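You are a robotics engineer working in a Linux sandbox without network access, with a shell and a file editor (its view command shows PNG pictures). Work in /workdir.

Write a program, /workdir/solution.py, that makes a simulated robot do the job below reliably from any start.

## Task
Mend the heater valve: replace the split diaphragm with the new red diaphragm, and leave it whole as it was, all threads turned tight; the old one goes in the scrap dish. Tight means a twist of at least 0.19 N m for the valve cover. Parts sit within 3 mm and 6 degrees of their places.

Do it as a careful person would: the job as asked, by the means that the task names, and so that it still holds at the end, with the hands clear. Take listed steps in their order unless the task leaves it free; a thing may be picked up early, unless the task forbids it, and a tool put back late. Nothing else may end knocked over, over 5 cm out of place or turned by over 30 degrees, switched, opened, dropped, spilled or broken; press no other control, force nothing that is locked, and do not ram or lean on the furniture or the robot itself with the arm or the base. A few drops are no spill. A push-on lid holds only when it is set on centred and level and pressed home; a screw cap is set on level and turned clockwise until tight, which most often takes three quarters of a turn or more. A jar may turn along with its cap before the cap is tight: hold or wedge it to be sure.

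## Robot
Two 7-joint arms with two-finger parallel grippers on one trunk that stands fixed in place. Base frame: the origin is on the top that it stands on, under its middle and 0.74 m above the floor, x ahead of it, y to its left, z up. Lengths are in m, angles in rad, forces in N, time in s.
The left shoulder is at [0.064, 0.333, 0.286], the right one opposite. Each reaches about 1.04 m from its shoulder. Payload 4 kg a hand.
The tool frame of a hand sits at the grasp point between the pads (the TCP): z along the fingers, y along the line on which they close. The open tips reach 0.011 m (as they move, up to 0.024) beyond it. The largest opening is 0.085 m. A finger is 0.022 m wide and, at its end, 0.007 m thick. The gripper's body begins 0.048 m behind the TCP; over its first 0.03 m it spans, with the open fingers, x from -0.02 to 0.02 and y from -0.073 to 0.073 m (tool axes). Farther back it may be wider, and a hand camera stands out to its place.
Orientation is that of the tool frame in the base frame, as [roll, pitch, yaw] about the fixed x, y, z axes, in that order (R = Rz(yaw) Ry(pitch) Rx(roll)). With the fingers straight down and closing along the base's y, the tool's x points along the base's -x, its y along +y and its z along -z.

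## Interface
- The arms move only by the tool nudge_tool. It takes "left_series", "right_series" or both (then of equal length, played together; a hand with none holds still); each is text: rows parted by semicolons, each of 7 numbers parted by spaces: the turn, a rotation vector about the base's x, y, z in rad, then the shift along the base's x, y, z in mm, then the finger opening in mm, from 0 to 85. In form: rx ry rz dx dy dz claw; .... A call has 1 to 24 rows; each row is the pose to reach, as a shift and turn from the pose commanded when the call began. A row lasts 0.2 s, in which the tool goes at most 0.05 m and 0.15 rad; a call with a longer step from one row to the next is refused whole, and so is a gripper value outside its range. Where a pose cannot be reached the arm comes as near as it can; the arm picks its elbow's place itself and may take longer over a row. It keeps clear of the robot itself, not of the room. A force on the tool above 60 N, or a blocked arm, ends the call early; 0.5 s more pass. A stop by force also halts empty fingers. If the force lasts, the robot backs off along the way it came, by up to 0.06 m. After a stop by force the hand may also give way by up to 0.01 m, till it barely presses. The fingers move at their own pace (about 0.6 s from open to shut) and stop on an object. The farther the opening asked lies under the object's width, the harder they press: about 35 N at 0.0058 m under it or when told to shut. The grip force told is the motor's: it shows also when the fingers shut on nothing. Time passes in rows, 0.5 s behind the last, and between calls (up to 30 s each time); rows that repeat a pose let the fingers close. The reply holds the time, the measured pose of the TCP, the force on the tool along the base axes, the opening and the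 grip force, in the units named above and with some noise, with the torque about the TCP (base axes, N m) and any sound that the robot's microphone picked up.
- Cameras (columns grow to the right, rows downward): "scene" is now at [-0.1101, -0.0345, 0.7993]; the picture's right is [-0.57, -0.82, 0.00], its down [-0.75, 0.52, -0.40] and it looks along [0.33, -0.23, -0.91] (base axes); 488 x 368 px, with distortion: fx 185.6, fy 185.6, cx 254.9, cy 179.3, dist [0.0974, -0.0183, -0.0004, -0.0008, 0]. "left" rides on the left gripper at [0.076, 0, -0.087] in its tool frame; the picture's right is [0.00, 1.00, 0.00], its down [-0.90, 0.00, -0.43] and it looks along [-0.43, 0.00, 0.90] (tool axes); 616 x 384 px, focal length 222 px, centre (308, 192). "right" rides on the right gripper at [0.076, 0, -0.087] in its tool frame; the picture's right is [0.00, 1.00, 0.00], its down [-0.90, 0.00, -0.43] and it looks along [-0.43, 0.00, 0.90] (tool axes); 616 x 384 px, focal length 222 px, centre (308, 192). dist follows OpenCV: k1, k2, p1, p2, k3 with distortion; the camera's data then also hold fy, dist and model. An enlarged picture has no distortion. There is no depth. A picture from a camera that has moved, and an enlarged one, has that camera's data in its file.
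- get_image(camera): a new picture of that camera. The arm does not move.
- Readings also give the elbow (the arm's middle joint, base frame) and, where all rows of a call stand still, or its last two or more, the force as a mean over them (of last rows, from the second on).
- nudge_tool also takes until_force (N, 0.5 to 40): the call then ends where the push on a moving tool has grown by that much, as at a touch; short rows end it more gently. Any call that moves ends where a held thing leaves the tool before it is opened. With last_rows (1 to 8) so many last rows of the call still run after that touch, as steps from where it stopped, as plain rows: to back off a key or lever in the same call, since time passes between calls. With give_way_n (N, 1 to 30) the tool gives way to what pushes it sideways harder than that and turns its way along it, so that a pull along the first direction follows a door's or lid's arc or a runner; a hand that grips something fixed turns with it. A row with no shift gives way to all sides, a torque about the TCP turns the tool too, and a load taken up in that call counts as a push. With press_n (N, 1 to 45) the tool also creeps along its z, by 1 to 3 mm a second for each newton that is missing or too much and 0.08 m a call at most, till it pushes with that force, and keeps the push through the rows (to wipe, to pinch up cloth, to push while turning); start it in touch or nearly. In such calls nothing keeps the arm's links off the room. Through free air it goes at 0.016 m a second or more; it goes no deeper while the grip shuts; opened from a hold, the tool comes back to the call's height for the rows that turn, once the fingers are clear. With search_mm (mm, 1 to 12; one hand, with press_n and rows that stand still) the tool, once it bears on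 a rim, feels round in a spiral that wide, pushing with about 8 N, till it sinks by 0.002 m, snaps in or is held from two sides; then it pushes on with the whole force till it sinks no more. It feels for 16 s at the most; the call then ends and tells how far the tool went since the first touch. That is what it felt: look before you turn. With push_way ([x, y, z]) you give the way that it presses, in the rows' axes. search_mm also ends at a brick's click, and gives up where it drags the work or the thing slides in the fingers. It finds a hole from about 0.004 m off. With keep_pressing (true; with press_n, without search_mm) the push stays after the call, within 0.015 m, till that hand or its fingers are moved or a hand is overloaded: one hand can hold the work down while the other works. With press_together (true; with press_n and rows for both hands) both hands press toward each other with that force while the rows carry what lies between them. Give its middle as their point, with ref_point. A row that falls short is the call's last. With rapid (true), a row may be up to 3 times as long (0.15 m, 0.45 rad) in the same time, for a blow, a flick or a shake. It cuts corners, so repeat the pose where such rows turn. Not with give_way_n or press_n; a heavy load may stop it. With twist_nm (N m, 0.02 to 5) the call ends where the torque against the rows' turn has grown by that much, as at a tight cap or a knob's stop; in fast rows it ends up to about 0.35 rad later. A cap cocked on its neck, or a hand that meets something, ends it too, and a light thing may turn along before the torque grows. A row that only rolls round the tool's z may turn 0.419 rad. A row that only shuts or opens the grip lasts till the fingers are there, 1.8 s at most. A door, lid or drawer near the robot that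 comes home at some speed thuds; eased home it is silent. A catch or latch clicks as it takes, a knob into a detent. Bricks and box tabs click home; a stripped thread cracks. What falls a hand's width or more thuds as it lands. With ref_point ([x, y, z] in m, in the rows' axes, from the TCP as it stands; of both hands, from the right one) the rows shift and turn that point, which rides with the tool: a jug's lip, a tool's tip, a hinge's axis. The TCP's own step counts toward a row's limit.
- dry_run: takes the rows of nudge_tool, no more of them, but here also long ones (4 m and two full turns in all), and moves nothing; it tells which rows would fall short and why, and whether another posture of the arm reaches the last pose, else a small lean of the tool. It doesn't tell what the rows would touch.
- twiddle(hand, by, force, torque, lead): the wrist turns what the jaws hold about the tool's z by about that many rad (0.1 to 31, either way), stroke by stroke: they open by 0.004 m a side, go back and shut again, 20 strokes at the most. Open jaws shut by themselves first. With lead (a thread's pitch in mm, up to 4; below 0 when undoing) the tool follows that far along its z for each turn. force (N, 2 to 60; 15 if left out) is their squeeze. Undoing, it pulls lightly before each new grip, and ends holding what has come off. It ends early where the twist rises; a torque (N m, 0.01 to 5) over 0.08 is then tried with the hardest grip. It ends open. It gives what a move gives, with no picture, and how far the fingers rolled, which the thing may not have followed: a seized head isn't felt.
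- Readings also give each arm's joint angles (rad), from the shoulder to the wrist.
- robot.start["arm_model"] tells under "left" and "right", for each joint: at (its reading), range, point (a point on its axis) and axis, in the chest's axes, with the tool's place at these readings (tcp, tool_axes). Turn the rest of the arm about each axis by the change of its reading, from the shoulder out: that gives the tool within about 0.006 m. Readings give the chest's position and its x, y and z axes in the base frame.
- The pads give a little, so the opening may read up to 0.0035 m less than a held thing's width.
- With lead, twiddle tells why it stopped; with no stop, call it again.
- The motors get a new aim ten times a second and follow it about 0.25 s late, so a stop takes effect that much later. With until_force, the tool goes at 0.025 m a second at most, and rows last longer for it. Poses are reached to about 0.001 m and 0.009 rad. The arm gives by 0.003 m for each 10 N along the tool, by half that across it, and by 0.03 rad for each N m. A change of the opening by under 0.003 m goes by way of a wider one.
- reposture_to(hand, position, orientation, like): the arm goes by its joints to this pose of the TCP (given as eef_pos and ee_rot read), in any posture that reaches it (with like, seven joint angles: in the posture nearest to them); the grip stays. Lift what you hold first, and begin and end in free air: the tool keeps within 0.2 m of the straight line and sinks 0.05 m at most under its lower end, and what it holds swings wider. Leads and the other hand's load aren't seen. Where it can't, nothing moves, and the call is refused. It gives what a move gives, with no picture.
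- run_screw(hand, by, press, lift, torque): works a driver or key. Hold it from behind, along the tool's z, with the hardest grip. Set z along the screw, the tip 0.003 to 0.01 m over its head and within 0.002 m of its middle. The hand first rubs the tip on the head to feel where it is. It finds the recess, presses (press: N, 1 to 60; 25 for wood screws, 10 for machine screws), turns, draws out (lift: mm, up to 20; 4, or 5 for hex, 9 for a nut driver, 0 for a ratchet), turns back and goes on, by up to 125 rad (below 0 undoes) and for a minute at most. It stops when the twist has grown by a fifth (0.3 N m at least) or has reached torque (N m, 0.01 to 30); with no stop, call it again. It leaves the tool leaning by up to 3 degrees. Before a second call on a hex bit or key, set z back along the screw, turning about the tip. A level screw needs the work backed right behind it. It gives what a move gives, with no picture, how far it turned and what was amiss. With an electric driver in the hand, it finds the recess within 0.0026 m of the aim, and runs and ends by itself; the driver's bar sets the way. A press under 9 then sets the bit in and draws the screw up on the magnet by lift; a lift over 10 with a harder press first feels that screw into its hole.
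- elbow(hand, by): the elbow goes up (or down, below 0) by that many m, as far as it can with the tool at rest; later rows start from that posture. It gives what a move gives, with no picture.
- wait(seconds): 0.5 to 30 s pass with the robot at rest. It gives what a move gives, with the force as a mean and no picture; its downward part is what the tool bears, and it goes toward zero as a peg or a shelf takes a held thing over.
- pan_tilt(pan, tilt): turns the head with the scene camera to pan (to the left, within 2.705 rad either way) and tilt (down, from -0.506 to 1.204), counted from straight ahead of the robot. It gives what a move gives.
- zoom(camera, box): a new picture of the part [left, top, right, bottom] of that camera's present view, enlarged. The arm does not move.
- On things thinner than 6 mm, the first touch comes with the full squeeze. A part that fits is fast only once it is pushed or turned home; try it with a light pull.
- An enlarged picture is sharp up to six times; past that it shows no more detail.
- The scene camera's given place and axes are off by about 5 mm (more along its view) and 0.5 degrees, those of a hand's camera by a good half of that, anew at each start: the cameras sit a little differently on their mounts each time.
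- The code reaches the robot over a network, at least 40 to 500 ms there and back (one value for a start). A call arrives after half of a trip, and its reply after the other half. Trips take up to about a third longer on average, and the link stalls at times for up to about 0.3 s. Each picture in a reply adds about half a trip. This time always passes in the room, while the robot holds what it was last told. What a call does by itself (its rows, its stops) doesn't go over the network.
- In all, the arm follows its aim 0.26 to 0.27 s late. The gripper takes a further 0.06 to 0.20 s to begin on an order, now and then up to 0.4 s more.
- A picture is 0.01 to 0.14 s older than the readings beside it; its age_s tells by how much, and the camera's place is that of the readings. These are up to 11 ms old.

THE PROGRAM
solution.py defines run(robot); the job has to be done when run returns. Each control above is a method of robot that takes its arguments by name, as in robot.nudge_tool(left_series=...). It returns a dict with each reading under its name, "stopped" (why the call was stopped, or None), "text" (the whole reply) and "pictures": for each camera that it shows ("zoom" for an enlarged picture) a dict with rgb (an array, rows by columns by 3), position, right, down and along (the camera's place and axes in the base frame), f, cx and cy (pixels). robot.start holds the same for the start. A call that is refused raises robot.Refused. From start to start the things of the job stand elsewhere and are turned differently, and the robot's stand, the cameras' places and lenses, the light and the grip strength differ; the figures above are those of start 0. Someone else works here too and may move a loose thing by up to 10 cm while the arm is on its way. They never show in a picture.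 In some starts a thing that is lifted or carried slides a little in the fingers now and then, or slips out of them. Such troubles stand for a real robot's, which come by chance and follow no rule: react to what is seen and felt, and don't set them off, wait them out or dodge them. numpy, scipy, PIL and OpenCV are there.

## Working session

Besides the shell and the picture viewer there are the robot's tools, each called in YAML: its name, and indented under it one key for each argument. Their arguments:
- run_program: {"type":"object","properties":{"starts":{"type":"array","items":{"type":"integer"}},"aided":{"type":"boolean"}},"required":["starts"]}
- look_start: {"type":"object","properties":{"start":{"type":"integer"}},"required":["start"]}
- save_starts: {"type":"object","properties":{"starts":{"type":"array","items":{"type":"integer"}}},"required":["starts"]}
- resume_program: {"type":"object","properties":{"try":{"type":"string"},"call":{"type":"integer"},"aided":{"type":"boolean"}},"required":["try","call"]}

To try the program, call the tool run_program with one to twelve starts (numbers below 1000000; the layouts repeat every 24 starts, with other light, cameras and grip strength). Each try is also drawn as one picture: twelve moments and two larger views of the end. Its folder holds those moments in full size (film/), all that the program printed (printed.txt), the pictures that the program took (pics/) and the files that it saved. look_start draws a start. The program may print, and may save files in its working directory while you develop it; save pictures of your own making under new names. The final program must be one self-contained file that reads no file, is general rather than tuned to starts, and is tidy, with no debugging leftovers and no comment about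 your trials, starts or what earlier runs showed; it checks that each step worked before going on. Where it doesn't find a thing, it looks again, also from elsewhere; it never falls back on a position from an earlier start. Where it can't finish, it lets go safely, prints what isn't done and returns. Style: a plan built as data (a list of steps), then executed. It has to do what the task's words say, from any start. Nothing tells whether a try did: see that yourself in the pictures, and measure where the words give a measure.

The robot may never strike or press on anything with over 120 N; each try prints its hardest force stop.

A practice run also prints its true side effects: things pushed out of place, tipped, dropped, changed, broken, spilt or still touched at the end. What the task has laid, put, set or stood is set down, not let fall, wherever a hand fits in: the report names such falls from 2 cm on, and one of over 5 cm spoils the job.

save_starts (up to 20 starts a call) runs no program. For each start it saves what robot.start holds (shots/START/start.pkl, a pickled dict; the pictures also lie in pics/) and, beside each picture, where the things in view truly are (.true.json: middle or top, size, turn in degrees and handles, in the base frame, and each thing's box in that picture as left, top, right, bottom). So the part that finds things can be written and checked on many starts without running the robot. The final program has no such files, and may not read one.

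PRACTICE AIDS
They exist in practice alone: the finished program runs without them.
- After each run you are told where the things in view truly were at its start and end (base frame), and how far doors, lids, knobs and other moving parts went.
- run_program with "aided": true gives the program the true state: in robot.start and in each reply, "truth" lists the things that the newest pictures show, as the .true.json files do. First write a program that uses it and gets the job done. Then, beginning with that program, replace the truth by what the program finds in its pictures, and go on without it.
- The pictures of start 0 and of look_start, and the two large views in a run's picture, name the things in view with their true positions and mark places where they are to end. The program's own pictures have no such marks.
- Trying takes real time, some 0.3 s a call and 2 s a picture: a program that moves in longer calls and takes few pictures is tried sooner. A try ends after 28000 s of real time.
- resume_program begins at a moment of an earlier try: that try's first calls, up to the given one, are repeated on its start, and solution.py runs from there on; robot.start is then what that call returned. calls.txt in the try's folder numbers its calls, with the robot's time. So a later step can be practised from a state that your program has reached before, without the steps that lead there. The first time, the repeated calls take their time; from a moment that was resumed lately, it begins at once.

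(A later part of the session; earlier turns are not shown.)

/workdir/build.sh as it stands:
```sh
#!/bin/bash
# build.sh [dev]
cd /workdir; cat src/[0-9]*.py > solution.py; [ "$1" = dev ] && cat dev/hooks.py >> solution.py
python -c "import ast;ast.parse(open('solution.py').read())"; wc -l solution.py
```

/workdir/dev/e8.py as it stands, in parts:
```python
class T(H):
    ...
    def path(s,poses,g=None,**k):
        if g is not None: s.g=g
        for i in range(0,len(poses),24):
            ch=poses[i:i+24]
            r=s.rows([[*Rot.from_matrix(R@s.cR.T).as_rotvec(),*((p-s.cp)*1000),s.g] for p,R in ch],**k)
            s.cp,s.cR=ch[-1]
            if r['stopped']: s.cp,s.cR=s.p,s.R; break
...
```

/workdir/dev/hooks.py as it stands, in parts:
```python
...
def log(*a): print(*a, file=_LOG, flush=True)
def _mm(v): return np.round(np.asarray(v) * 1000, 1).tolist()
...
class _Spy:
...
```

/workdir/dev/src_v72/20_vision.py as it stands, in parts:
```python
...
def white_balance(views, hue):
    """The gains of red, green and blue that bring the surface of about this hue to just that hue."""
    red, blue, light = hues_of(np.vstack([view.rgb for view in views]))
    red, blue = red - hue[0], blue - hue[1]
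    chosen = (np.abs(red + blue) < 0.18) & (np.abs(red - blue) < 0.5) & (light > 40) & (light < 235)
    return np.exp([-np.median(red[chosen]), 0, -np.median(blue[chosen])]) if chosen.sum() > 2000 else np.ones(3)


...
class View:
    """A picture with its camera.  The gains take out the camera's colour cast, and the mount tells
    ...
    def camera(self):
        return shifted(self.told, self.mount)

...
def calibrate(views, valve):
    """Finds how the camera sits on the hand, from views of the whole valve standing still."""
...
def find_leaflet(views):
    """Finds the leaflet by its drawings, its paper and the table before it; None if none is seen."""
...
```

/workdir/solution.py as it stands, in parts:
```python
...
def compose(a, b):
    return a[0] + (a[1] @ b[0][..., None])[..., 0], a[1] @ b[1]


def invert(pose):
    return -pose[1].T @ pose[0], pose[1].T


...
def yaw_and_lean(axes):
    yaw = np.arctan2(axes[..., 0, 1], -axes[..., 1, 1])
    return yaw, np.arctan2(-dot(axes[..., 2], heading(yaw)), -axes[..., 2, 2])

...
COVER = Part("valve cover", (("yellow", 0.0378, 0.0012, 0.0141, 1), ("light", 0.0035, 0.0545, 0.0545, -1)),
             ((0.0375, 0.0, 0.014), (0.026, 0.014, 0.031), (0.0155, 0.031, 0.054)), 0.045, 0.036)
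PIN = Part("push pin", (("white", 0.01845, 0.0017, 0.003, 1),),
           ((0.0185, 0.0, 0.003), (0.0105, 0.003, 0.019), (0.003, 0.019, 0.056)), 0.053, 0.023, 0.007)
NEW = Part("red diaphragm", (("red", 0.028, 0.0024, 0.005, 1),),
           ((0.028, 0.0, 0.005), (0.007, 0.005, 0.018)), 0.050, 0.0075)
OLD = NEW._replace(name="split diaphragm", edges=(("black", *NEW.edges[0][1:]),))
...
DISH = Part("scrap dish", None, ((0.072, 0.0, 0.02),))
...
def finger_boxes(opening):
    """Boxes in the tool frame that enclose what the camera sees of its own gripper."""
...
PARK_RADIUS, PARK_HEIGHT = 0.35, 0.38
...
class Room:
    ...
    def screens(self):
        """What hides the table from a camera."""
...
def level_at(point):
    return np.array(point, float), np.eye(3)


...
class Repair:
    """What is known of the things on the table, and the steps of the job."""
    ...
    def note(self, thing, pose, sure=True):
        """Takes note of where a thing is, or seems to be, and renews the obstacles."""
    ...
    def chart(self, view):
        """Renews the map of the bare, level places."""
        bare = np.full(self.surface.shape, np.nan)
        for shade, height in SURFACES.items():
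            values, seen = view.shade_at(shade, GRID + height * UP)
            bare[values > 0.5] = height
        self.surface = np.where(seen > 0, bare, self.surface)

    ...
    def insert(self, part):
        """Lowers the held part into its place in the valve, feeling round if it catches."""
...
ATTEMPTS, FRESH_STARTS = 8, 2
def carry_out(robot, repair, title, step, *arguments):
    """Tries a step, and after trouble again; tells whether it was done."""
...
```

```bash
cd /workdir; cat src/40_arm.py
```

```text
# ---------------------------------------------------------------- the arm and its room

# Balls (x, y, z, radius in the tool frame) that enclose the hand and the wrist.
HAND_BALLS = np.array([
    [0, -0.048, -0.035, 0.020], [0, 0.048, -0.035, 0.020],
    [0, -0.048, -0.065, 0.026], [0, 0.048, -0.065, 0.026],
    [0, 0, -0.085, 0.045], [0, 0, -0.130, 0.046], [-0.052, 0, -0.085, 0.030],
    [0.080, -0.010, -0.085, 0.025], [0.080, 0.010, -0.085, 0.025],
    [0.055, -0.028, -0.150, 0.028], [0.055, 0.028, -0.150, 0.028],
    [0, 0, -0.180, 0.048], [0, 0, -0.240, 0.052], [0, 0, -0.310, 0.062]])
# The camera mast between the arms, as upright posts (x, y, radius, bottom, top).
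MAST = [(0.0, 0.0, 0.055, 0.0, 0.12), (0.04, 0.0, 0.04, 0.05, 0.12), (-0.07, 0.0, 0.045, 0.05, 0.14),
        (-0.01, 0.0, 0.035, 0.0, 0.40), (-0.05, 0.0, 0.06, 0.40, 0.90)]
FOOT_RADIUS, LINK_RADIUS, CLEARANCE = 0.05, 0.055, 0.012
PARK_RADIUS, PARK_HEIGHT = 0.35, 0.38
DETOURS = (np.array([[0.0, 0.0], [0.05, 0.0], [0.1, 0.0]]), 0.1 * ROUND[::12, :2], 0.2 * ROUND[::12, :2])
ROW_SHIFT, ROW_TURN = 0.04, 0.125
ARM_GIVE = 0.00033
WIDE_OPEN, SHUT_TIGHT = 0.085, 0.0
ORIGIN = (np.zeros(3), np.eye(3))


def strides_along(points, axes, step):
    """How many rows each stride from one pose to the next needs, with rows of this length."""
    spins = length(turn_of(axes[1:] @ axes[:-1].transpose(0, 2, 1)))
    return np.maximum(length(np.diff(points, axis=0)) / step, spins / ROW_TURN) + 1e-6


class Room:
    """What the arm must keep off: upright posts, the leaflet and the table."""

    def __init__(self):
        self.fixed = list(MAST)
        self.things = {}
        self.leaflet = None

    def distance(self, points, skip=()):
        posts = np.array(self.fixed + [post for name, own in self.things.items()
                                       if name not in skip for post in own])
        x, y, z = (points[..., k, None] for k in range(3))
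        across = np.sqrt((x - posts[:, 0]) ** 2 + (y - posts[:, 1]) ** 2) - posts[:, 2]
        along = np.maximum(z - posts[:, 4], posts[:, 3] - z)
        outside = np.sqrt(np.maximum(across, 0) ** 2 + np.maximum(along, 0) ** 2)
        nearest = (outside + np.minimum(np.maximum(across, along), 0)).min(-1)
        if self.leaflet is not None:
            nearest = np.minimum(nearest, leaflet_distance(self.leaflet, points) - 0.008)
        return nearest

    def screens(self):
        """What hides the table from a camera."""
        boxes = np.array([[[x - 0.9 * r, y - 0.9 * r, bottom], [x + 0.9 * r, y + 0.9 * r, top]]
                          for x, y, r, bottom, top in self.fixed])
        screens = {"robot": (ORIGIN, boxes)}
        if self.leaflet is not None:
            half = LEAFLET_WIDTH / 2 + 0.012
            screens["leaflet"] = ((self.leaflet[0], self.leaflet[1] @ FACE),
                                  [[[-half, 0, -0.01], [half, 0.01, LEAFLET_SLOPE + 0.012]]])
            screens["its foot"] = (self.leaflet, [[[-half, -0.008, -0.01], [half, LEAFLET_DEPTH + 0.01, 0.005]]])
        return screens


class Arm:
    """One arm: its readings, its commanded pose, what it holds, and what poses suit it."""

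    def __init__(self, robot, hand, room):
        self.robot, self.hand, self.room = robot, hand, room
        model = robot.start["arm_model"][hand]
        joints = np.array(model["point"]) + robot.start["chest position"]
        self.shoulder = np.array([*joints[0, :2], joints[1, 2]])
        self.upper = length(joints[3] - joints[1])
        self.fore = length(joints[5] - joints[3])
        self.wrist = length(np.array(model["tcp"]) - model["point"][5])
        self.roll_sign = np.sign(np.array(model["axis"][6]) @ np.array(model["tool_axes"])[:, 2])
        room.fixed += [(*self.shoulder[:2], FOOT_RADIUS, 0.0, 0.20), (*self.shoulder[:2], 0.068, 0.20, 0.35)]
        self.reply = robot.start
        self.aim = self.pose
        self.first_place = np.array(self.bearing(self.aim[0]))
        self.park_bearing = 0.7 * self.first_place[1]
        self.opening = WIDE_OPEN
        self.held = self.in_hand = self.held_width = self.lost = None
        self.gains, self.mount = np.ones(3), np.zeros(6)
        self.gains *= white_balance([self.view(robot.start["pictures"][hand])], TABLE_HUE)
        self.first_view = self.view(robot.start["pictures"][hand])
        self.camera = compose(invert(self.pose), self.first_view.told)

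    # -- readings

    def read(self, name):
        return np.array(self.reply[f"{self.hand}_{name}"])

    @property
    def pose(self):
        return self.read("eef_pos"), Rotation.from_euler("xyz", self.read("ee_rot")).as_matrix()

    @property
    def width(self):
        return float(self.read("grip_width"))

    @property
    def force(self):
        return self.read("wrist_force")

    @property
    def foot(self):
        """Where the foot of the held part is."""
        return compose(self.pose, self.in_hand)[0]

    @property
    def sag(self):
        """How far the held part could slide down and still be in the fingers."""
        top = self.in_hand[0] + height_of(self.held) * self.in_hand[1][:, 2]
        return max(tip_reach(self.held_width) - top[2], 0.004)

    @property
    def carry_height(self):
        return self.sag + 0.014

    def is_at(self, pose, within):
        """Whether the tool, out to a span from its TCP, is at this pose."""
        point, axes = self.pose
        return max(length(point - pose[0]), 0.14 * length(turn_of(axes.T @ pose[1]))) < within

    def twist_about(self, point):
        """The torque on the hand about the vertical through this point."""
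        return float((self.read("moment") + np.cross(self.pose[0] - point, self.force))[2])

    # -- pictures

    def own_screens(self, pose):
        screens = {"fingers": (pose, finger_boxes(self.width))}
        if self.held:
            screens[self.held.name] = compose(pose, self.in_hand), boxes_of(self.held.posts)
        return screens

    def view(self, picture):
        return View(picture, self.gains, self.mount, {**self.room.screens(), **self.own_screens(self.pose)})

    def look(self):
        return self.view(self.robot.get_image(camera=self.hand)["pictures"][self.hand])

    def pixels_of(self, points):
        """Where points given in the tool frame lie in the camera's picture."""
        local = (points - self.camera[0]) @ self.camera[1]
        return self.first_view.centre + self.first_view.focal * local[..., :2] / np.maximum(local[..., 2:], 1e-6)

    def zoom(self, points):
        """An enlarged picture that takes in these points."""
        size = np.array(self.first_view.rgb.shape[1::-1])
        pixels = self.pixels_of((points - self.pose[0]) @ self.pose[1])
        low, high = pixels.min(0), pixels.max(0)
        half = size * np.clip(((high - low) / size).max(), 1 / 6, 0.9) / 2
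        middle = np.clip((low + high) / 2, half, size - half)
        box = [int(value) for value in (*(middle - half), *(middle + half))]
        return self.view(self.robot.zoom(camera=self.hand, box=box)["pictures"]["zoom"])

    def sight(self, points, axes, targets):
        """For each tool pose, which of the targets its camera sees."""
        local = np.einsum("nkj,nji->nki", targets - points[:, None], axes)
        pixels, size = self.pixels_of(local), np.array(self.first_view.rgb.shape[1::-1])
        return ((pixels > 20) & (pixels < size - 20)).all(-1) & ~hidden(self.camera[0], local, self.own_screens(ORIGIN))

    # -- judging poses

    def bearing(self, points):
        """Distance and direction of points from the arm's foot."""
        offset = points[..., :2] - self.shoulder[:2]
        return length(offset), np.arctan2(offset[..., 1], offset[..., 0])

    def over(self, radius, bearing, height):
        return self.shoulder * [1, 1, 0] + np.expand_dims(radius, -1) * heading(bearing) + np.multiply.outer(height, UP)

    def parked(self, roll, forward=0.0):
        """A pose high over the table, with the hand turned by roll.  It is drawn back, or lies forward of
        that by a share of the way to where the hand first stood; to the sides there may be walls."""
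        park = np.array([PARK_RADIUS, self.park_bearing])
        radius, bearing = park + forward * (self.first_place - park)
        return self.over(radius, bearing, PARK_HEIGHT), hand_axes(bearing + roll, 0.0)

    def strain(self, points, axes, skip=(), opening=None):
        """For each tool pose: 0 if it is easy to reach, elbow up, and clear of everything;
        about 1 where a joint's limit or an obstacle is met."""
        z = axes[..., 2] + 0 * points
        wrist = points - self.wrist * z
        offset = wrist - self.shoulder
        span, level = length(offset), length(offset[..., :2])
        out = unit(offset * [1, 1, 0])
        across = np.cross(UP, out)
        bend = np.arccos(np.clip((self.upper ** 2 + span ** 2 - self.fore ** 2) / (2 * self.upper * span), -1, 1))
        rise = np.arctan2(offset[..., 2], level) + bend
        elbow = self.shoulder + self.upper * (np.cos(rise)[..., None] * out + np.sin(rise)[..., None] * UP)
        forearm = unit(wrist - elbow)
        hinge = unit(np.cross(forearm, z))
        flex, twist, roll = np.arccos(np.clip([dot(forearm, z), dot(hinge, across), -dot(hinge, axes[..., 1])], -1, 1))

        links = np.stack([elbow, (elbow + wrist) / 2, (self.shoulder + 2 * elbow) / 3], -2)
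        gap = np.minimum(self.hand_gap(points, axes, skip, opening),
                         self.room.distance(links, skip).min(-1) - LINK_RADIUS)
        if self.room.leaflet is not None:
            # Behind a leaning hand the elbow may swing out and down by as much.
            for way in (-1, 1):
                swing = way * length(z[..., :2])[..., None] * across - (1 + z[..., 2:]) * UP
                swung = elbow + self.upper * np.sin(bend)[..., None] * swing
                links = np.stack([swung, (swung + wrist) / 2], -2)
                gap = np.minimum(gap, leaflet_distance(self.room.leaflet, links).min(-1) - LINK_RADIUS)

        excess = [(0.260 - span) / 0.016, (span - 0.705) / 0.025, (0.15 - level) / 0.06, (-0.5 - out[..., 0]) / 0.3,
                  (0.35 - flex) / 0.25, (flex - 1.8) / 0.2, (twist - 1.7) / 0.5, (roll - 2.45) / 0.45,
                  1 - gap / CLEARANCE]
        return np.maximum(excess, 0).max(0)

    def hand_gap(self, points, axes, skip, opening):
        """For each tool pose, how far the hand and what it holds keep from the obstacles and the table."""
        half = (self.width if opening is None else opening) / 2 + 0.006
        balls = np.vstack([HAND_BALLS, [[0, -half, 0.006, 0.013], [0, half, 0.006, 0.013]]])
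        if self.held:
            rim = self.held.posts[0][0] * ROUND[::12] - max(self.sag - 0.008, 0) * UP
            balls = np.vstack([balls, np.insert(self.in_hand[0] + rim @ self.in_hand[1].T, 3, 0.002, axis=1)])
        centres = points[..., None, :] + np.einsum("...ij,kj->...ki", axes, balls[:, :3])
        over_table = centres[..., :len(HAND_BALLS), 2] - HAND_BALLS[:, 3] + 0.006
        return np.minimum((self.room.distance(centres, skip) - balls[:, 3]).min(-1), over_table.min(-1))

    def roll_at(self, points, axes):
        """The hand's yaw, counted from straight away from the arm's foot."""
        return wrap(yaw_and_lean(axes)[0] - self.bearing(points)[1])

    @property
    def roll(self):
        """The same for the commanded pose, on the side that the last joint is wound to."""
        wound = -self.roll_sign * self.read("joint angles")[6]
        return wound + wrap(self.roll_at(*self.aim) - wound)

    # -- moving

    def play(self, poses, opening=None, **options):
        """Runs through the poses, a row each; tells why the arm stopped early, if it did."""
        if opening is not None:
            self.opening = min(opening, WIDE_OPEN)
        for first in range(0, len(poses), 24):
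            part = poses[first:first + 24]
            rows = [[*turn_of(axes @ self.aim[1].T), *(1000 * (point - self.aim[0])), 1000 * self.opening]
                    for point, axes in part]
            series = ";".join(" ".join(f"{value:.4f}" for value in row) for row in rows)
            self.reply = self.robot.nudge_tool(**{self.hand + "_series": series}, **options)
            self.aim = self.pose if self.reply["stopped"] or "search_mm" in options else part[-1]
            if "press_n" in options and not self.reply["stopped"]:
                # Pressing has sunk the commanded pose below the tool by as much as the arm gives.
                self.aim = raised(self.aim, self.pose[0][2] - ARM_GIVE * self.force[2] - self.aim[0][2])
            if self.held and (self.width < 0.7 * self.held_width or "left the tool" in str(self.reply["stopped"])):
                self.lost, self.held = self.held, None
                raise Trouble(f"the {self.lost.name} slipped out of the fingers")
            if self.reply["stopped"]:
                return self.reply["stopped"]
        return None

    def line(self, goal, step=ROW_SHIFT):
        """The rows of a straight move to the goal."""
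        shift, spin = goal[0] - self.aim[0], turn_of(goal[1] @ self.aim[1].T)
        count = int(max(1, np.ceil(length(shift) / step), np.ceil(length(spin) / ROW_TURN)))
        return [(self.aim[0] + shift * k / count, turn_by(spin * k / count) @ self.aim[1])
                for k in range(1, count + 1)]

    def move(self, goal, step=ROW_SHIFT, opening=None, **options):
        return self.play(self.line(goal, step), opening, **options)

    def rise_to(self, height, step=ROW_SHIFT):
        self.move(raised(self.aim, max(height - self.aim[0][2], 0)), step)

    def unwind(self):
        """Close to its foot the arm may wind up its shoulder joints; turns them back, high in free air."""
        if abs(self.read("joint angles")[2]) > 1.25:
            self.rise_to(PARK_HEIGHT)
            point, axes = self.parked(0.0)
            self.reply = self.robot.reposture_to(hand=self.hand, position=point.tolist(),
                                                 orientation=Rotation.from_matrix(axes).as_euler("xyz").tolist(),
                                                 like=[-self.park_bearing, 0.1, 0.0, 1.5, 0.0, 1.5, 0.0])
            self.aim = self.pose

    def rest(self, **options):
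        """Plays rows that stand still, which also gives the force as a mean."""
        self.play([self.aim] * 4, **options)

    def fingers(self, opening):
        self.play([self.aim] * 2, opening)

    def route(self, goal, bulge, opening):
        """A way that swings round the arm's foot, bulging outward and sideways, at heights that keep it
        clear, and low with a load.  Gives its cost and its poses."""
        ends = []
        for pose, roll in ((self.aim, self.roll), (goal, self.roll_at(*goal))):
            yaw, lean = yaw_and_lean(pose[1])
            askew = turn_of(hand_axes(yaw, lean).T @ pose[1])
            ends.append(np.array([*self.bearing(pose[0]), roll, lean, *askew]))
        path = np.linspace(*ends, 41)
        path[:, :2] += np.outer(np.sin(np.linspace(0, np.pi, len(path))), bulge / [1, PARK_RADIUS])
        track = self.over(path[:, 0], path[:, 1], 0.0)
        axes = hand_axes(path[:, 1] + path[:, 2], path[:, 3]) @ turn_by(path[:, 4:])
        strides = strides_along(track, axes, ROW_SHIFT) * ROW_SHIFT

        first, last = self.aim[0][2], goal[0][2]
        lowest = min(first, last)
        if self.held:
            lowest = min(lowest, self.carry_height - min((axes @ self.in_hand[0])[:, 2]))
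        heights = np.sort(np.append(np.arange(lowest, 0.45, 0.012), (first, last)))
        points = track[:, None] + heights[:, None] * UP
        toll = 2 + 300 * self.strain(points, axes[:, None], opening=opening) ** 2 + heights * (25 if self.held else -1)
        climb = np.cumsum(toll * np.gradient(heights), 1)
        level = np.searchsorted(heights, first)
        total, came_from = np.abs(climb[0] - climb[0, level]), [np.full(len(heights), level)]
        for k, stride in enumerate(strides, 1):
            options = total + stride * toll[k] + np.abs(climb[k, :, None] - climb[k])
            total = options.min(1)
            came_from.append(options.argmin(1))

        level = np.searchsorted(heights, last)
        cost, cells = total[level], []
        for k in reversed(range(len(path))):
            way = 1 if came_from[k][level] > level else -1
            cells += [(k, index) for index in range(level, came_from[k][level] + way, way)]
            level = came_from[k][level]
        stations, levels = np.array(cells[::-1]).T
        return cost, points[stations, levels], axes[stations]

    def way_to(self, goal, opening):
        """The poses of the best way to the goal; None if none is clear."""
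        ways = []
        for bulges in DETOURS:
            ways += [self.route(goal, bulge, opening) for bulge in bulges]
            _, points, axes = min(ways, key=lambda way: way[0])
            strain = self.strain(points, axes, opening=opening)
            excess = strain.max() - max(strain[0], strain[-1])
            if excess < 0.5:
                break
        return (points, axes) if excess < 1 else None

    def travel(self, goal, opening=None):
        """Goes to the goal by a way that is clear."""
        if not self.is_at(self.aim, 0.004):
            self.aim = self.pose
        way = self.way_to(goal, max(self.width, opening or 0))
        if way is None:
            raise Trouble("there is no clear way")
        points, axes = way
        rows = np.append(0, np.cumsum(strides_along(points, axes, 0.015 if self.held else 0.025)))
        marks = np.interp(np.linspace(0, rows[-1], int(rows[-1]) + 2)[1:], rows, np.arange(len(rows)))
        between = Slerp(np.arange(len(axes)), Rotation.from_matrix(axes))(marks).as_matrix()
        places = np.stack([np.interp(marks, np.arange(len(points)), values) for values in points.T], -1)
        stopped = self.play(list(zip(places, between)), opening)
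        if not stopped and not self.is_at(goal, 0.0016):
            self.aim = self.pose
            stopped = self.move(goal)
        if stopped or not self.is_at(goal, 0.006):
            self.aim = self.pose
            raise Trouble(stopped or "the arm fell short of its goal")

    def settle(self, point):
        """Corrects the commanded pose till the hand stands right over the point."""
        for _ in range(3):
            error = (point - self.pose[0]) * [1, 1, 0]
            if length(error) < 0.0006:
                break
            self.move((self.aim[0] + 0.7 * error, self.aim[1]))
```

```bash
cd /workdir; cut -c1-170 runs/073_start24554/calls.txt | sed -n 150,260p; cat dev/resume.py; cat dev/hooks.py; cat dev/res440.py
```

```text
150 294.3 s nudge_tool
151 295.7 s nudge_tool
152 297.3 s nudge_tool
153 300.5 s nudge_tool
154 302.1 s nudge_tool
155 302.2 s get_image
156 306.2 s nudge_tool
157 306.3 s get_image
158 309.9 s nudge_tool
159 310.0 s get_image
160 312.7 s nudge_tool
161 313.5 s nudge_tool
162 313.6 s zoom
163 317.8 s nudge_tool
164 318.6 s nudge_tool
165 318.6 s zoom
166 323.1 s nudge_tool
167 323.2 s zoom
168 323.8 s get_image
169 327.5 s nudge_tool
170 331.0 s nudge_tool
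171 332.0 s nudge_tool
172 335.2 s nudge_tool
173 338.9 s nudge_tool
174 338.9 s zoom
175 342.9 s nudge_tool
176 343.0 s zoom
177 347.0 s nudge_tool
178 349.4 s nudge_tool
179 349.5 s zoom
180 350.4 s nudge_tool
181 351.8 s nudge_tool
182 353.2 s nudge_tool
183 356.4 s nudge_tool
184 358.1 s nudge_tool
185 358.2 s get_image
186 362.1 s nudge_tool
187 363.0 s nudge_tool
188 363.1 s get_image
189 366.4 s nudge_tool
190 366.5 s get_image
191 369.2 s nudge_tool
192 370.0 s nudge_tool
193 370.1 s zoom
194 374.2 s nudge_tool
195 375.1 s nudge_tool
196 375.1 s zoom
197 379.5 s nudge_tool
198 379.6 s zoom
199 380.1 s get_image
200 383.5 s nudge_tool
201 386.8 s nudge_tool
202 387.8 s nudge_tool
203 390.8 s nudge_tool
204 396.9 s nudge_tool
205 400.7 s nudge_tool
206 401.5 s nudge_tool
207 401.6 s zoom
208 405.1 s nudge_tool
209 405.9 s nudge_tool
210 406.0 s zoom
211 407.5 s nudge_tool
212 408.7 s nudge_tool
213 411.7 s nudge_tool
214 411.8 s get_image
215 415.4 s nudge_tool
216 415.5 s get_image
217 419.4 s nudge_tool
218 420.2 s nudge_tool
219 420.3 s get_image
220 423.6 s nudge_tool
221 423.7 s zoom
222 428.0 s nudge_tool
223 428.8 s nudge_tool
224 428.9 s zoom
225 433.1 s nudge_tool
226 433.2 s zoom
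227 433.7 s get_image
228 439.6 s nudge_tool
229 444.6 s nudge_tool
230 447.9 s nudge_tool
231 448.9 s nudge_tool
232 452.1 s nudge_tool
233 458.3 s nudge_tool
234 462.3 s nudge_tool
235 462.4 s zoom
236 466.0 s nudge_tool
237 466.1 s zoom
238 467.6 s nudge_tool
239 468.8 s nudge_tool
240 471.6 s nudge_tool
241 471.7 s get_image
242 475.1 s nudge_tool
243 475.2 s get_image
244 479.1 s nudge_tool
245 479.9 s nudge_tool
246 480.0 s get_image
247 483.4 s nudge_tool
248 484.2 s nudge_tool
249 484.3 s zoom
250 488.6 s nudge_tool
251 489.4 s nudge_tool
252 489.5 s zoom
253 493.8 s nudge_tool
254 494.6 s nudge_tool
255 494.7 s zoom
256 495.2 s get_image
257 501.1 s nudge_tool
258 506.2 s nudge_tool
259 509.5 s nudge_tool
260 510.5 s nudge_tool

# ---- practice only: go on from a moment of an earlier try
import pickle as _pk
def run(robot):
    now = robot.start
    spy = _Spy(robot); spy.start = _pk.load(open(f'/workdir/shots/{_START}/start.pkl', 'rb'))
    J = Repair(spy); J.arm = a = J.arms[_HAND]
    for x in J.arms: x.reply = now; x.aim = x.pose
    a.opening = a.width; d = _json.loads(open(f'/workdir/runs/054_start{_START}/views.jsonl').readlines()[-1]); a.mount[:] = d['mount']; a.gains[:] = d['gains']
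    J.fitted = list(_FITTED)
    x, y, yaw = _LEAF; axes = turn_by(np.radians(yaw) * UP); J.room.leaflet = (np.array([x, y, 0]) - axes @ [0, 0.098, 0], axes)
    J.note(J.valve, level_at(_VALVE))
    for p, x in _THINGS: J.note(p, level_at(x))
    J.look()
    global ATTEMPTS; ATTEMPTS = 6
    for s in _STEPS: carry_out(spy, J, *s)

# ======== development log (not part of the final program)
import json as _json, time as _time, traceback as _tb
np.set_printoptions(precision=4, suppress=True, linewidth=250)
_LOG = open('log.txt', 'w'); _T = {}; _N = [0]; _J = []; _TAG = ['']
def log(*a): print(*a, file=_LOG, flush=True)
def _mm(v): return np.round(np.asarray(v) * 1000, 1).tolist()
_TN = {'valve': 'heater valve'}
def _truth(part):
    t = _T.get(_TN.get(part.name, part.name))
    if not t: return ''
    c = np.array(t['centre']); c[2] -= t['size'][2] / 2 if t['tilt'] < 3 else height_of(part) / 2
    return c, t['tilt']
class _Spy:
    def __init__(s, r): s.r = r; s.start = r.start; s.Refused = r.Refused; s.see(r.start)
    def see(s, r):
        for t in r.get('truth') or []: _T[t['name']] = t
    def __getattr__(s, n):
        def call(**k):
            _N[0] += 1; r = getattr(s.r, n)(**k); s.see(r)
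            h = k.get('camera') or k.get('hand') or ('left' if 'left_series' in k else 'right')
            if n in ('zoom', 'get_image'):
                a = _J[0].arms[h != 'left']
                log(f'  {_N[0]} {n} {h}')
                open('views.jsonl', 'a').write(_json.dumps(dict(n=_N[0], tag=_TAG[0], valve=_J[0].poses['valve'][0].tolist() if 'valve' in _J[0].poses else None, in_hand=a.held and [x.tolist() for x in a.in_hand], tool=[x.tolist() for x in a.pose], hand=h, width=a.width, held=a.held and a.held.name, mount=a.mount.tolist(), gains=a.gains.tolist(), truth=list(_T.values()), fitted=[p.name for p in _J[0].fitted])) + '\n')
            elif h + '_eef_pos' in r:
                R = Rotation.from_euler('xyz', r[h + '_ee_rot']).as_matrix(); y, l = yaw_and_lean(R)
                o = {x: v for x, v in k.items() if 'series' not in x}; rows = k.get(h + '_series', '').count(';') + 1
                log(f"  {_N[0]} {n[:5]} {h[0]} x{rows} {o or ''} t{r['time']} p{_mm(r[h+'_eef_pos'])} y{np.degrees(y):.0f} l{np.degrees(l):.1f} F{r[h+'_wrist_force']} M{r[h+'_moment']} {'foot'+str(_mm(compose((np.array(r[h+'_eef_pos']),R),_J[0].arm.in_hand)[0])) if _J and _J[0].arm and _J[0].arm.held else ''} w{r[h+'_grip_width']} g{r[h+'_gripper_force']} q{np.round(r[h+'_joint angles'],1).tolist()}",
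                    ('STOP ' + r['stopped'][:150]) if r['stopped'] else '', *['HEARD ' + x for x in r['text'].split('\n') if 'sound' in x.lower() or 'heard' in x.lower()])
            return r
        return call
_fit = fit
def fit(part, views, frame, slack, within=None, **k):
    pose, q = _fit(part, views, frame, slack, within, **k); t = _truth(part)
    log(f'    fit {part.name} {"hand" if within else ""} q{q:.2f} at{_mm(pose[0])} tilt{np.degrees(tilt_of(pose[1][:,2])):.1f}', f'err{_mm(pose[0]-t[0])} T{t[1]}' if t else '',
        f'inhand{_mm(compose(invert(frame),pose)[0])} a{np.degrees(yaw_and_lean(pose[1].T@frame[1])[1]):.1f}' if within else '')
    return pose, q
_fs = fit_solid
def fit_solid(part, views, places):
    t0 = _time.process_time(); pose, q = _fs(part, views, places); t = _T.get(part.name, {})
    log(f'    solid {part.name} s{q:.2f} at{_mm(pose[0])} axis{pose[1][:,2].round(2)} tilt{np.degrees(tilt_of(pose[1][:,2])):.0f} mid{_mm(pose[0]+height_of(part)/2*pose[1][:,2])} T{t.get("centre")} {t.get("tilt")} {_time.process_time()-t0:.0f}s')
    return pose, q
_fp = find_pin
def find_pin(views, places):
    t0 = _time.process_time(); pose, q = _fp(views, places); t = _T.get(PIN.name, {}); mid = pose[0] + 0.028 * pose[1][:, 2]
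    log(f'    solid {PIN.name} s{q:.2f} {"near" if len(places) < 1500 else "far"} tilt{np.degrees(tilt_of(pose[1][:,2])):.0f} mid{_mm(mid)} T{t.get("centre")} {t.get("tilt")} e{1000*apart(mid, np.array(t.get("centre", [0,0,0]))):.0f} {_time.process_time()-t0:.0f}s')
    return pose, q
_cal = calibrate
def calibrate(views, valve):
    r = _cal(views, valve); log('    calibrate', _mm(r[0]), _mm(r[1][0]), _mm(r[2])); return r
def _wrap(name):
    f = getattr(Repair, name)
    def g(self, *a, **k):
        t0 = _time.process_time(); r = f(self, *a, **k)
        log(f'    {name}', getattr(a[0], 'name', a[0]) if a and not isinstance(a[0], np.ndarray) else '', '->', _mm(r[0]) if isinstance(r, tuple) else r, f'{_time.process_time()-t0:.1f}s'); return r
    setattr(Repair, name, g)
for _n in ('spot', 'free_place', 'lower'): _wrap(_n)
_tw = Arm.twist_about
def _t(self, p): r = _tw(self, p); log('    twist', round(r, 3)); return r
Arm.twist_about = _t
_init = Repair.__init__
def _i(self, robot): _J.append(self); _init(self, robot)
Repair.__init__ = _i
def _step(title, f):
    def g(self, *a):
        log('==', title)
        try: f(self, *a)
        except Exception as e: log('!!', repr(e), [x.name for x in _tb.extract_tb(e.__traceback__)][1:]); raise
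    return g
_co = carry_out
def carry_out(robot, repair, title, step, *a): return _co(robot, repair, title, _step(title, step), *a)
_run = run
def run(robot):
    _run(_Spy(robot)); log('cpu', _time.process_time(), 'calls', _N[0])

# ---- practice only: go on from the moment at which the red diaphragm lies at the arm's foot
import pickle as _pk
def run(robot):
    now = robot.start
    spy = _Spy(robot); spy.start = _pk.load(open('/workdir/shots/440/start.pkl', 'rb'))
    J = Repair(spy); J.arm = a = J.arms[0]
    for x in J.arms: x.reply = now; x.aim = x.pose
    a.opening = a.width
    J.room.leaflet = (np.array([0.347809, 0.205901, 0.]), np.array([[-0.01, 0.99995, 0], [-0.99995, -0.01, 0], [0, 0, 1.]]))
    J.fitted = []
    J.note(EMPTY, level_at([0.279, 0.282, 0]))
    for p, x in ((DISH, [0.125, 0.087, 0]), (COVER, [0.212, 0.472, 0.008]), (PIN, [0.271, 0.13, 0]), (OLD, [0.126, 0.085, 0.004]), (NEW, [0.165, 0.333, 0])): J.note(p, level_at(x))
    global ATTEMPTS; ATTEMPTS = 3
    carry_out(spy, J, *FITTING[0])
```

```bash
cd /workdir; ls runs/073_start24554/pics | grep png | tr '\n' ' ' | cut -c1-2500; echo; cat runs/073_start24554/pics/$(ls runs/073_start24554/pics | grep json | sed -n 40p); echo; sed -n '/^def fit_solid/,/^def find_pin/p' src/20_vision.py; grep -n "^def \|^class " src/20_vision.py
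```

```text
000_left.png 000_right.png 000_scene.png 004_left.png 007_left.png 009_left.png 012_right.png 014_right.png 017_right.png 020_zoom.png 023_zoom.png 027_zoom.png 029_zoom.png 033_zoom.png 035_zoom.png 104_right.png 106_zoom.png 112_zoom.png 115_zoom.png 119_zoom.png 124_right.png 126_zoom.png 132_zoom.png 134_zoom.png 138_zoom.png 144_right.png 148_zoom.png 154_right.png 155_zoom.png 158_zoom.png 161_zoom.png 171_zoom.png 172_right.png 174_zoom.png 176_zoom.png 181_zoom.png 187_right.png 190_right.png 192_right.png 195_zoom.png 198_zoom.png 201_zoom.png 202_right.png 208_zoom.png 211_zoom.png 214_zoom.png 220_right.png 224_right.png 226_right.png 229_zoom.png 232_zoom.png 234_zoom.png 235_right.png 244_zoom.png 248_zoom.png 252_right.png 254_right.png 257_right.png 259_zoom.png 263_zoom.png 265_zoom.png 266_right.png 275_zoom.png 277_zoom.png 281_right.png 283_right.png 287_right.png 290_zoom.png 293_zoom.png 296_zoom.png 297_right.png 309_zoom.png 312_zoom.png 316_zoom.png 323_right.png 325_right.png 327_right.png 329_zoom.png 332_zoom.png 334_zoom.png 335_right.png 341_zoom.png 343_zoom.png 347_zoom.png 353_right.png 356_right.png 359_right.png 362_zoom.png 365_zoom.png 367_zoom.png 369_right.png 377_zoom.png 380_zoom.png 385_zoom.png 392_right.png 394_right.png 396_right.png 398_zoom.png 400_zoom.png 403_zoom.png 404_right.png 415_zoom.png 418_zoom.png 423_right.png 425_right.png 429_right.png 431_zoom.png 434_zoom.png 437_zoom.png 438_right.png 446_zoom.png 449_zoom.png 452_zoom.png 458_right.png 460_right.png 462_right.png 465_zoom.png 468_zoom.png 470_zoom.png 471_right.png 480_zoom.png 483_zoom.png 486_zoom.png 492_right.png 494_right.png 497_right.png 500_zoom.png 502_zoom.png 505_zoom.png 506_right.png 514_zoom.png 516_zoom.png 519_zoom.png 530_right.png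 532_right.png 534_right.png 537_zoom.png 540_zoom.png 543_zoom.png 544_right.png 553_zoom.png 555_zoom.png 

{"position": [0.3182, -0.2659, 0.1569], "right": [-0.9369, -0.3495, 0.0], "down": [-0.2046, 0.5487, 0.8107], "along": [-0.2834, 0.7595, -0.5856], "f": 772.4, "cx": 327.1, "cy": 296.4, "age_s": 0.031}
def fit_solid(part, views, place):
    """Finds, by its silhouettes, a part that may lie any way up near the place.  It is likelier to rest
    on a surface that is seen round it, and upright.  Gives its pose and a score up to 1."""
    middle = height_of(part) / 3 * UP
    rings = np.array([np.vstack([radius * ROUND[::6] + z * UP for z in ends]) for radius, *ends in part.posts]) - middle
    mat = np.mean([view.shade_at("mat", place * [1, 1, 0] + 0.04 * ROUND)[0] for view in views])
    floors = [height for height, near in zip(SURFACES.values(), (mat < 0.6, mat > 0.15)) if near]

    def improve(starts, cell, steps):
        """Climbs from each start; gives the best first."""
        tests = [overlap(part.edges[0][0], view, starts[0][:3], cell) for view in views]

        def scores(guesses):
            solids = guesses[:, None, None, :3] + np.einsum("nij,pkj->npki", tipped_to(guesses[:, 3:]), rings)
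            afloat = np.abs(solids[..., 2].min((1, 2))[:, None] - floors).min(1)
            shared, joint = sum(test(solids) for test in tests)
            upright = unit(guesses[:, 3:])[:, 2] > 0.97
            return shared / (joint + 0.0001) - 10 * np.clip(afloat - 0.001, 0, 0.01) + 0.015 * upright

        return sorted((climb(scores, start[None], NUDGES, steps, 1) for start in starts), key=lambda end: -end[1])

    axes = [UP, -UP] + [np.sin(tilt) * heading(yaw) + np.cos(tilt) * UP
                        for tilt in (0.9, 1.8, 2.6) for yaw in np.arange(0, TURN - 0.3, 0.75 / np.sin(tilt))]
    rough = improve([np.append(place + middle, axis) for axis in axes], 0.002, np.repeat([0.006, 0.003], 5))
    best, score = improve([guess for guess, _ in rough[:10]], 0.001, np.repeat([0.0015, 0.0007], 7))[0]
    axes = tipped_to(best[3:])
    return (best[:3] - axes @ middle, axes), score


def edge_match(part, middle, view, place):
    """Gives a function that tells, for guesses near the place, how well the view shows edges of any colour
    along the part's rims and flanks."""
    points, ways = [], []
    for radius, bottom, top in part.posts:
        ring = heading(np.linspace(0, TURN, round(TURN * radius / 0.005), endpoint=False))
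        flanks = [[x, 0, z] for x in (-radius, radius) for z in np.arange(bottom + 0.004, top, 0.005)]
        points += [*(radius * ring + top * UP), *flanks]
        ways += [*np.cross(UP, ring), *[UP] * len(flanks)]
    dashes = np.array(points) - middle + np.multiply.outer([0, 0.0001], ways)
    blur = max(0.001 / view.project(place)[1].clip(0.0001), 0.7)
    down, right = (ndimage.gaussian_filter(view.shades["light"], 0.7 * blur, order) for order in ((1, 0), (0, 1)))
    slope = (blur * (right + 1j * down)) ** 2
    grain = ndimage.gaussian_filter(slope / (np.abs(slope) + 0.02 ** 2), blur)

    def scores(guesses):
        axis = unit(guesses[:, 3:])
        side = unit(np.cross(view.camera[0] - guesses[:, :3], axis))
        axes = np.stack([side, np.cross(axis, side), axis], 1)
        starts, ends = view.project(guesses[:, None, :3] + dashes[:, None] @ axes)[0]
        along = -(sample(grain, starts) * (unit(ends - starts) @ [1, -1j]) ** 2).real
        return along.mean(1) * view.sees(guesses[:, :3])

    return scores


def find_pin(views, places):
12:def above(value, limit, softness):
16:def hues_of(rgb):
22:def white_balance(views, hue):
30:def shades_of(rgb):
46:def sample(image, pixels):
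51:def shifted(pose, motion):
56:class View:
144:def solve(errors, first):
152:def agreement(part, view, pose):
158:def fit(part, views, frame, slack, within=None, reaches=(0.007, 0.004, 0.002, 0.001)):
174:def flats_of(view, top):
187:def calibrate(views, valve):
211:def matches(views, shade, height, patterns):
234:def peaks(score, least):
240:def spot_part(views, part, feet, least):
251:def spot_dish(views):
259:def climb(scores, guesses, moves, steps, kept):
272:def overlap(shade, view, place, cell):
292:def fit_solid(part, views, place):
321:def edge_match(part, middle, view, place):
347:def find_pin(views, places):
366:def find_leaflet(views):
```

save_starts:
  starts: [24554]

```text
shots/24554: start.pkl, pics/000_scene.true.json, pics/000_right.true.json, pics/000_left.true.json
```

```bash
cd /workdir; cat > /tmp/mont.py <<'E'
import sys, cv2, numpy as np
out, d, *names = sys.argv[1:]
import glob
ims=[]
for n in names:
    f=glob.glob(f'{d}/pics/{int(n):03d}_*.png')[0]
    im=cv2.resize(cv2.imread(f),(462,288)); cv2.putText(im,n,(5,20),0,0.7,(255,255,255),2); ims.append(im)
while len(ims)%3: ims.append(ims[0]*0)
cv2.imwrite(out,np.vstack([np.hstack(ims[i:i+3]) for i in range(0,len(ims),3)]))
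E
python /tmp/mont.py /tmp/m.png runs/073_start24554 195 198 201 229 232 234 259 263 265 537 540 543
```

```text
(no output)
```

View /tmp/m.png

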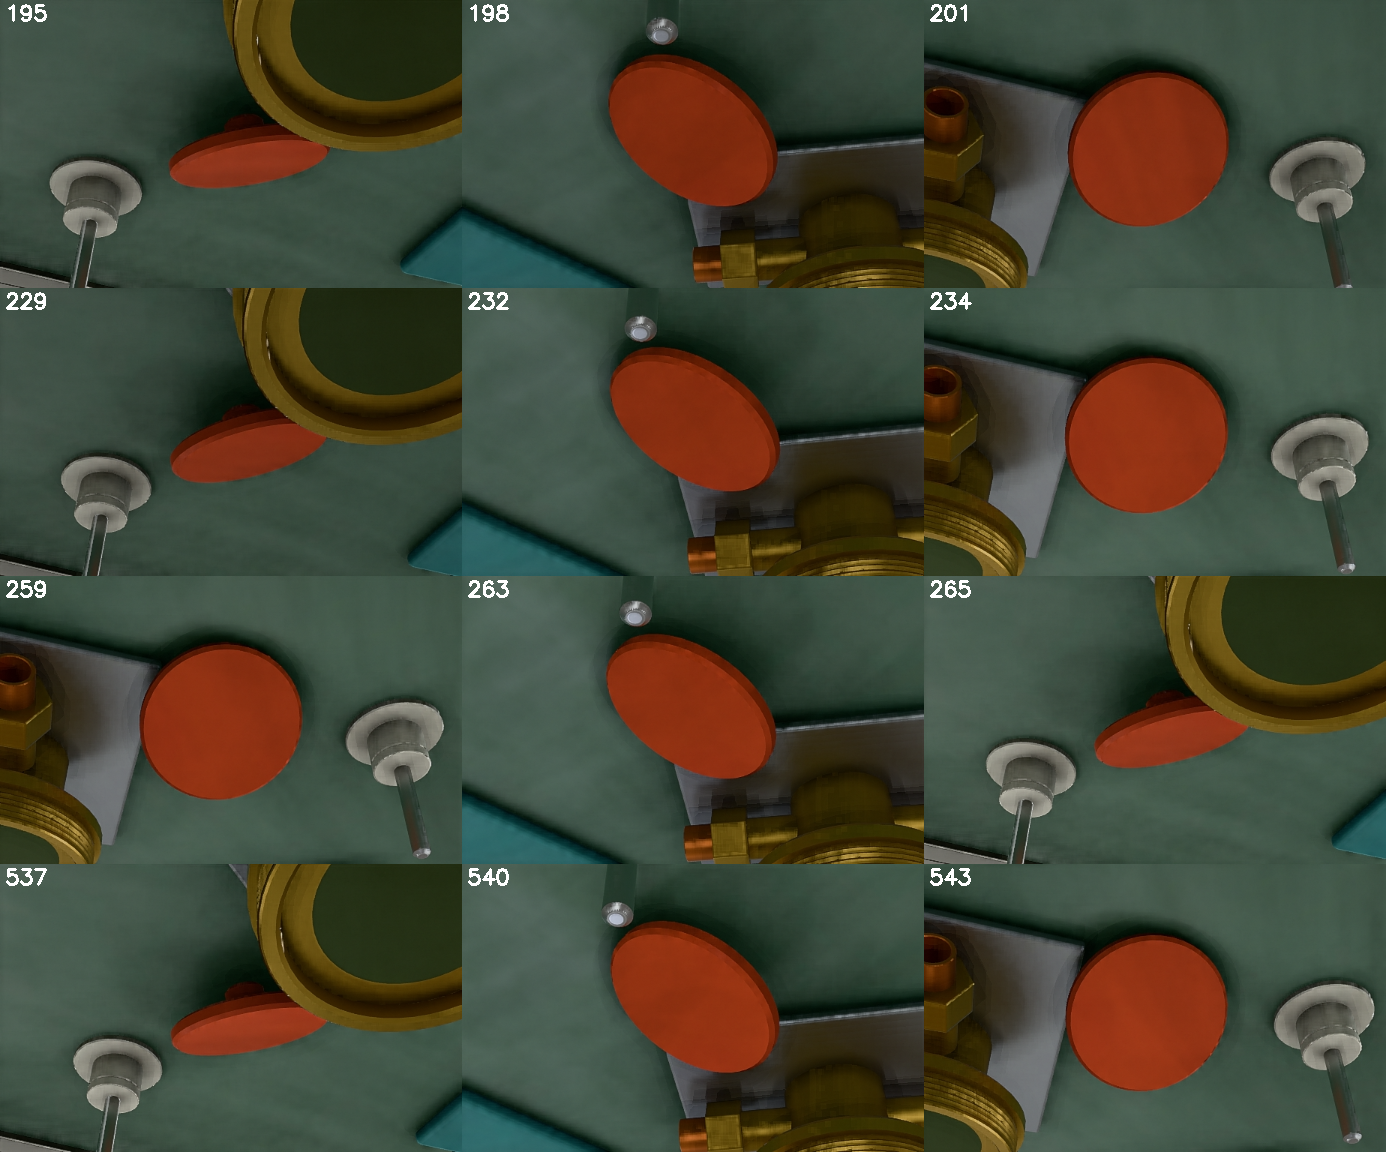

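```bash
cd /workdir; sed -n 56,85p src/20_vision.py; cat > dev/state.py <<'E'
# state.py RUN START HAND calpics... : rebuild mount, gains, leaflet of a plain run
import sys, json, glob, pickle, cv2, numpy as np
sys.path.insert(0,'/workdir/dev')
import solution_v72 as S
run, start, hand = sys.argv[1], sys.argv[2], int(sys.argv[3])
class R: pass
R.start = pickle.load(open(f'/workdir/shots/{start}/start.pkl','rb'))
J = S.Repair(R)
def view(a, n, w=0.085):
    f = glob.glob(f'{run}/pics/{n:03d}_*.png')[0]; d = json.load(open(f[:-3]+'json')); d['rgb'] = cv2.imread(f)[..., ::-1].copy()
    cam = np.array(d['position']), np.array([d['right'], d['down'], d['along']]).T
    tool = S.compose(cam, S.invert(a.camera))
    return S.View(d, a.gains, a.mount, {**a.room.screens(), 'fingers': (tool, S.finger_boxes(w))})
names = sorted(f.split('/')[-1] for f in glob.glob(f'{run}/pics/*.png'))[3:]
vs = [a.first_view for a in J.arms] + [view(J.arms['right' in n], int(n[:3])) for n in names[:6]]
J.room.leaflet = S.find_leaflet(vs)
for v in vs: v.screens.update(J.room.screens()); J.chart(v)
a = J.arms[hand]; cal = [view(a, int(n[:3])) for n in names[6:11]]
mount, pose, err = S.calibrate(cal, S.level_at([float(sys.argv[4]), float(sys.argv[5]), 0]))
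print(mount, pose[0], err, J.room.leaflet)
pickle.dump(dict(mount=mount, gains=a.gains * S.white_balance(cal, S.STEEL_HUE), leaflet=J.room.leaflet, surface=J.surface), open(f'/workdir/dev/state{start}.pkl', 'wb'))
E
python dev/state.py runs/073_start24554 24554 1 0.263 -0.206
cat > dev/res2.py <<'E'

# ---- practice only: go on from a moment of an earlier try
import pickle as _pk
def _setup(robot):
    now = robot.start
    spy = _Spy(robot); spy.start = _pk.load(open(f'/workdir/shots/{_START}/start.pkl', 'rb'))
    J = Repair(spy); J.arm = a = J.arms[_HAND]
    for x in J.arms: x.reply = now; x.aim = x.pose
    d = _pk.load(open(f'/workdir/dev/state{_START}.pkl', 'rb'))
    a.opening = a.width; a.mount[:] = d['mount']; a.gains[:] = d['gains']; J.room.leaflet = d['leaflet']; J.surface = d['surface']
    J.fitted = []
    J.note(J.valve, level_at(_VALVE))
    for p, x in _THINGS: J.note(p, level_at(x))
    idle = J.arms[1 - _HAND]; camera = compose(idle.pose, idle.camera)[0]
    J.room.things["idle hand"] = [(*idle.pose[0][:2], 0.08, PARK_HEIGHT - 0.015, 0.8), (*camera[:2], 0.035, camera[2] - 0.03, camera[2] + 0.1)]
    return spy, J
_ri = Repair.righting
def _r2(self, *a):
    r = _ri(self, *a); log('    righting cost', round(r[0], 2), _mm(r[1][0]), np.degrees(yaw_and_lean(r[1][1])).round()); return r
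Repair.righting = _r2
_START, _HAND, _VALVE = 24554, 1, [0.263, -0.208, 0]
_THINGS = ((DISH, [0.463, -0.15, 0]), (COVER, [0.408, -0.331, 0]), (PIN, [0.31, -0.068, 0]), (OLD, [0.462, -0.151, 0.004]), (NEW, [0.24, -0.13, 0]))
def run(robot):
    spy, J = _setup(robot)
    J.tries = 1
    global ATTEMPTS; ATTEMPTS = _ATT
    for s in _STEPS: carry_out(spy, J, *s)
E
./build.sh dev; cat dev/res2.py >> solution.py; echo "_ATT=1; _STEPS=FITTING[:1]" >> solution.py
```

```text
class View:
    """A picture with its camera.  The gains take out the camera's colour cast, and the mount tells
    how it truly sits, as a small motion."""

    def __init__(self, picture, gains, mount, screens):
        self.rgb = (picture["rgb"] * gains).astype(np.float32)
        self.shades = shades_of(self.rgb)
        self.told = (np.array(picture["position"]),
                     np.array([picture["right"], picture["down"], picture["along"]]).T)
        self.focal, self.centre = picture["f"], np.array([picture["cx"], picture["cy"]])
        self.mount, self.screens = mount, screens

    @property
    def camera(self):
        return shifted(self.told, self.mount)

    def project(self, points, mount=None):
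        """Pixels of points, and the size of a pixel there."""
        place, axes = self.camera if mount is None else shifted(self.told, mount)
        local = (points - place) @ axes
        size = np.maximum(local[..., 2], 1e-6) / self.focal
        return self.centre + local[..., :2] / size[..., None], size

    def sees(self, points, screens=None):
        pixels = self.project(points)[0]
        inside = ((pixels > 3) & (pixels < np.array(self.rgb.shape[1::-1]) - 3)).all(-1)
        inside[inside] = ~hidden(self.camera[0], points[inside], {**self.screens, **(screens or {})})
        return inside

    def shade_at(self, shade, points):
[-0.00036076 -0.00231167  0.00439583 -0.00038266 -0.00241053  0.00257298] [ 0.26438167 -0.20665981  0.        ] 0.00014559202304478065 (array([0.330059, 0.007149, 0.      ]), array([[ 0.9928756 ,  0.11915553,  0.        ],
       [-0.11915553,  0.9928756 ,  0.        ],
       [ 0.        ,  0.        ,  1.        ]]))
1965 solution.py
```

resume_program:
  try: "073_start24554"
  call: 154
  aided: true

```text
start 24554: the program ran to its end; ended at 331 s after 17 calls; force stops 0; side effects: va base is still touched; picture: runs/075_start24554/film.png
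truly, at the start (base frame, m): heater valve middle [0.263, -0.206, 0.028], turned -38.0 degrees; red diaphragm middle [0.077, -0.152, 0.017], turned -125.0 degrees; valve cover middle [0.263, -0.206, 0.072], turned -38.0 degrees; scrap top [0.462, -0.15, 0.004], turned -3.0 degrees; heater valve leaflet middle [0.338, 0.103, 0.133], turned -7.0 degrees; scrap dish middle [0.462, -0.15, 0.01], turned -3.0 degrees
truly, at the end (base frame, m): heater valve middle [0.263, -0.208, 0.028], turned -37.0 degrees; red diaphragm middle [0.264, -0.124, 0.01], turned 130.0 degrees; push pin middle [0.31, -0.068, 0.028], turned -23.0 degrees; valve cover middle [0.408, -0.331, 0.027], turned 150.0 degrees; split diaphragm middle [0.462, -0.151, 0.013], turned -38.0 degrees; scrap top [0.463, -0.15, 0.004], turned -3.0 degrees; scrap dish middle [0.463, -0.15, 0.01], turned -3.0 degrees; repair mat middle [0.06, -0.15, 0.004], turned -1.0 degrees; heater valve leaflet middle [0.338, 0.103, 0.133], turned -7.0 degrees
fit the red diaphragm: the fingers met something on the way to the fallen red diaphragm
```

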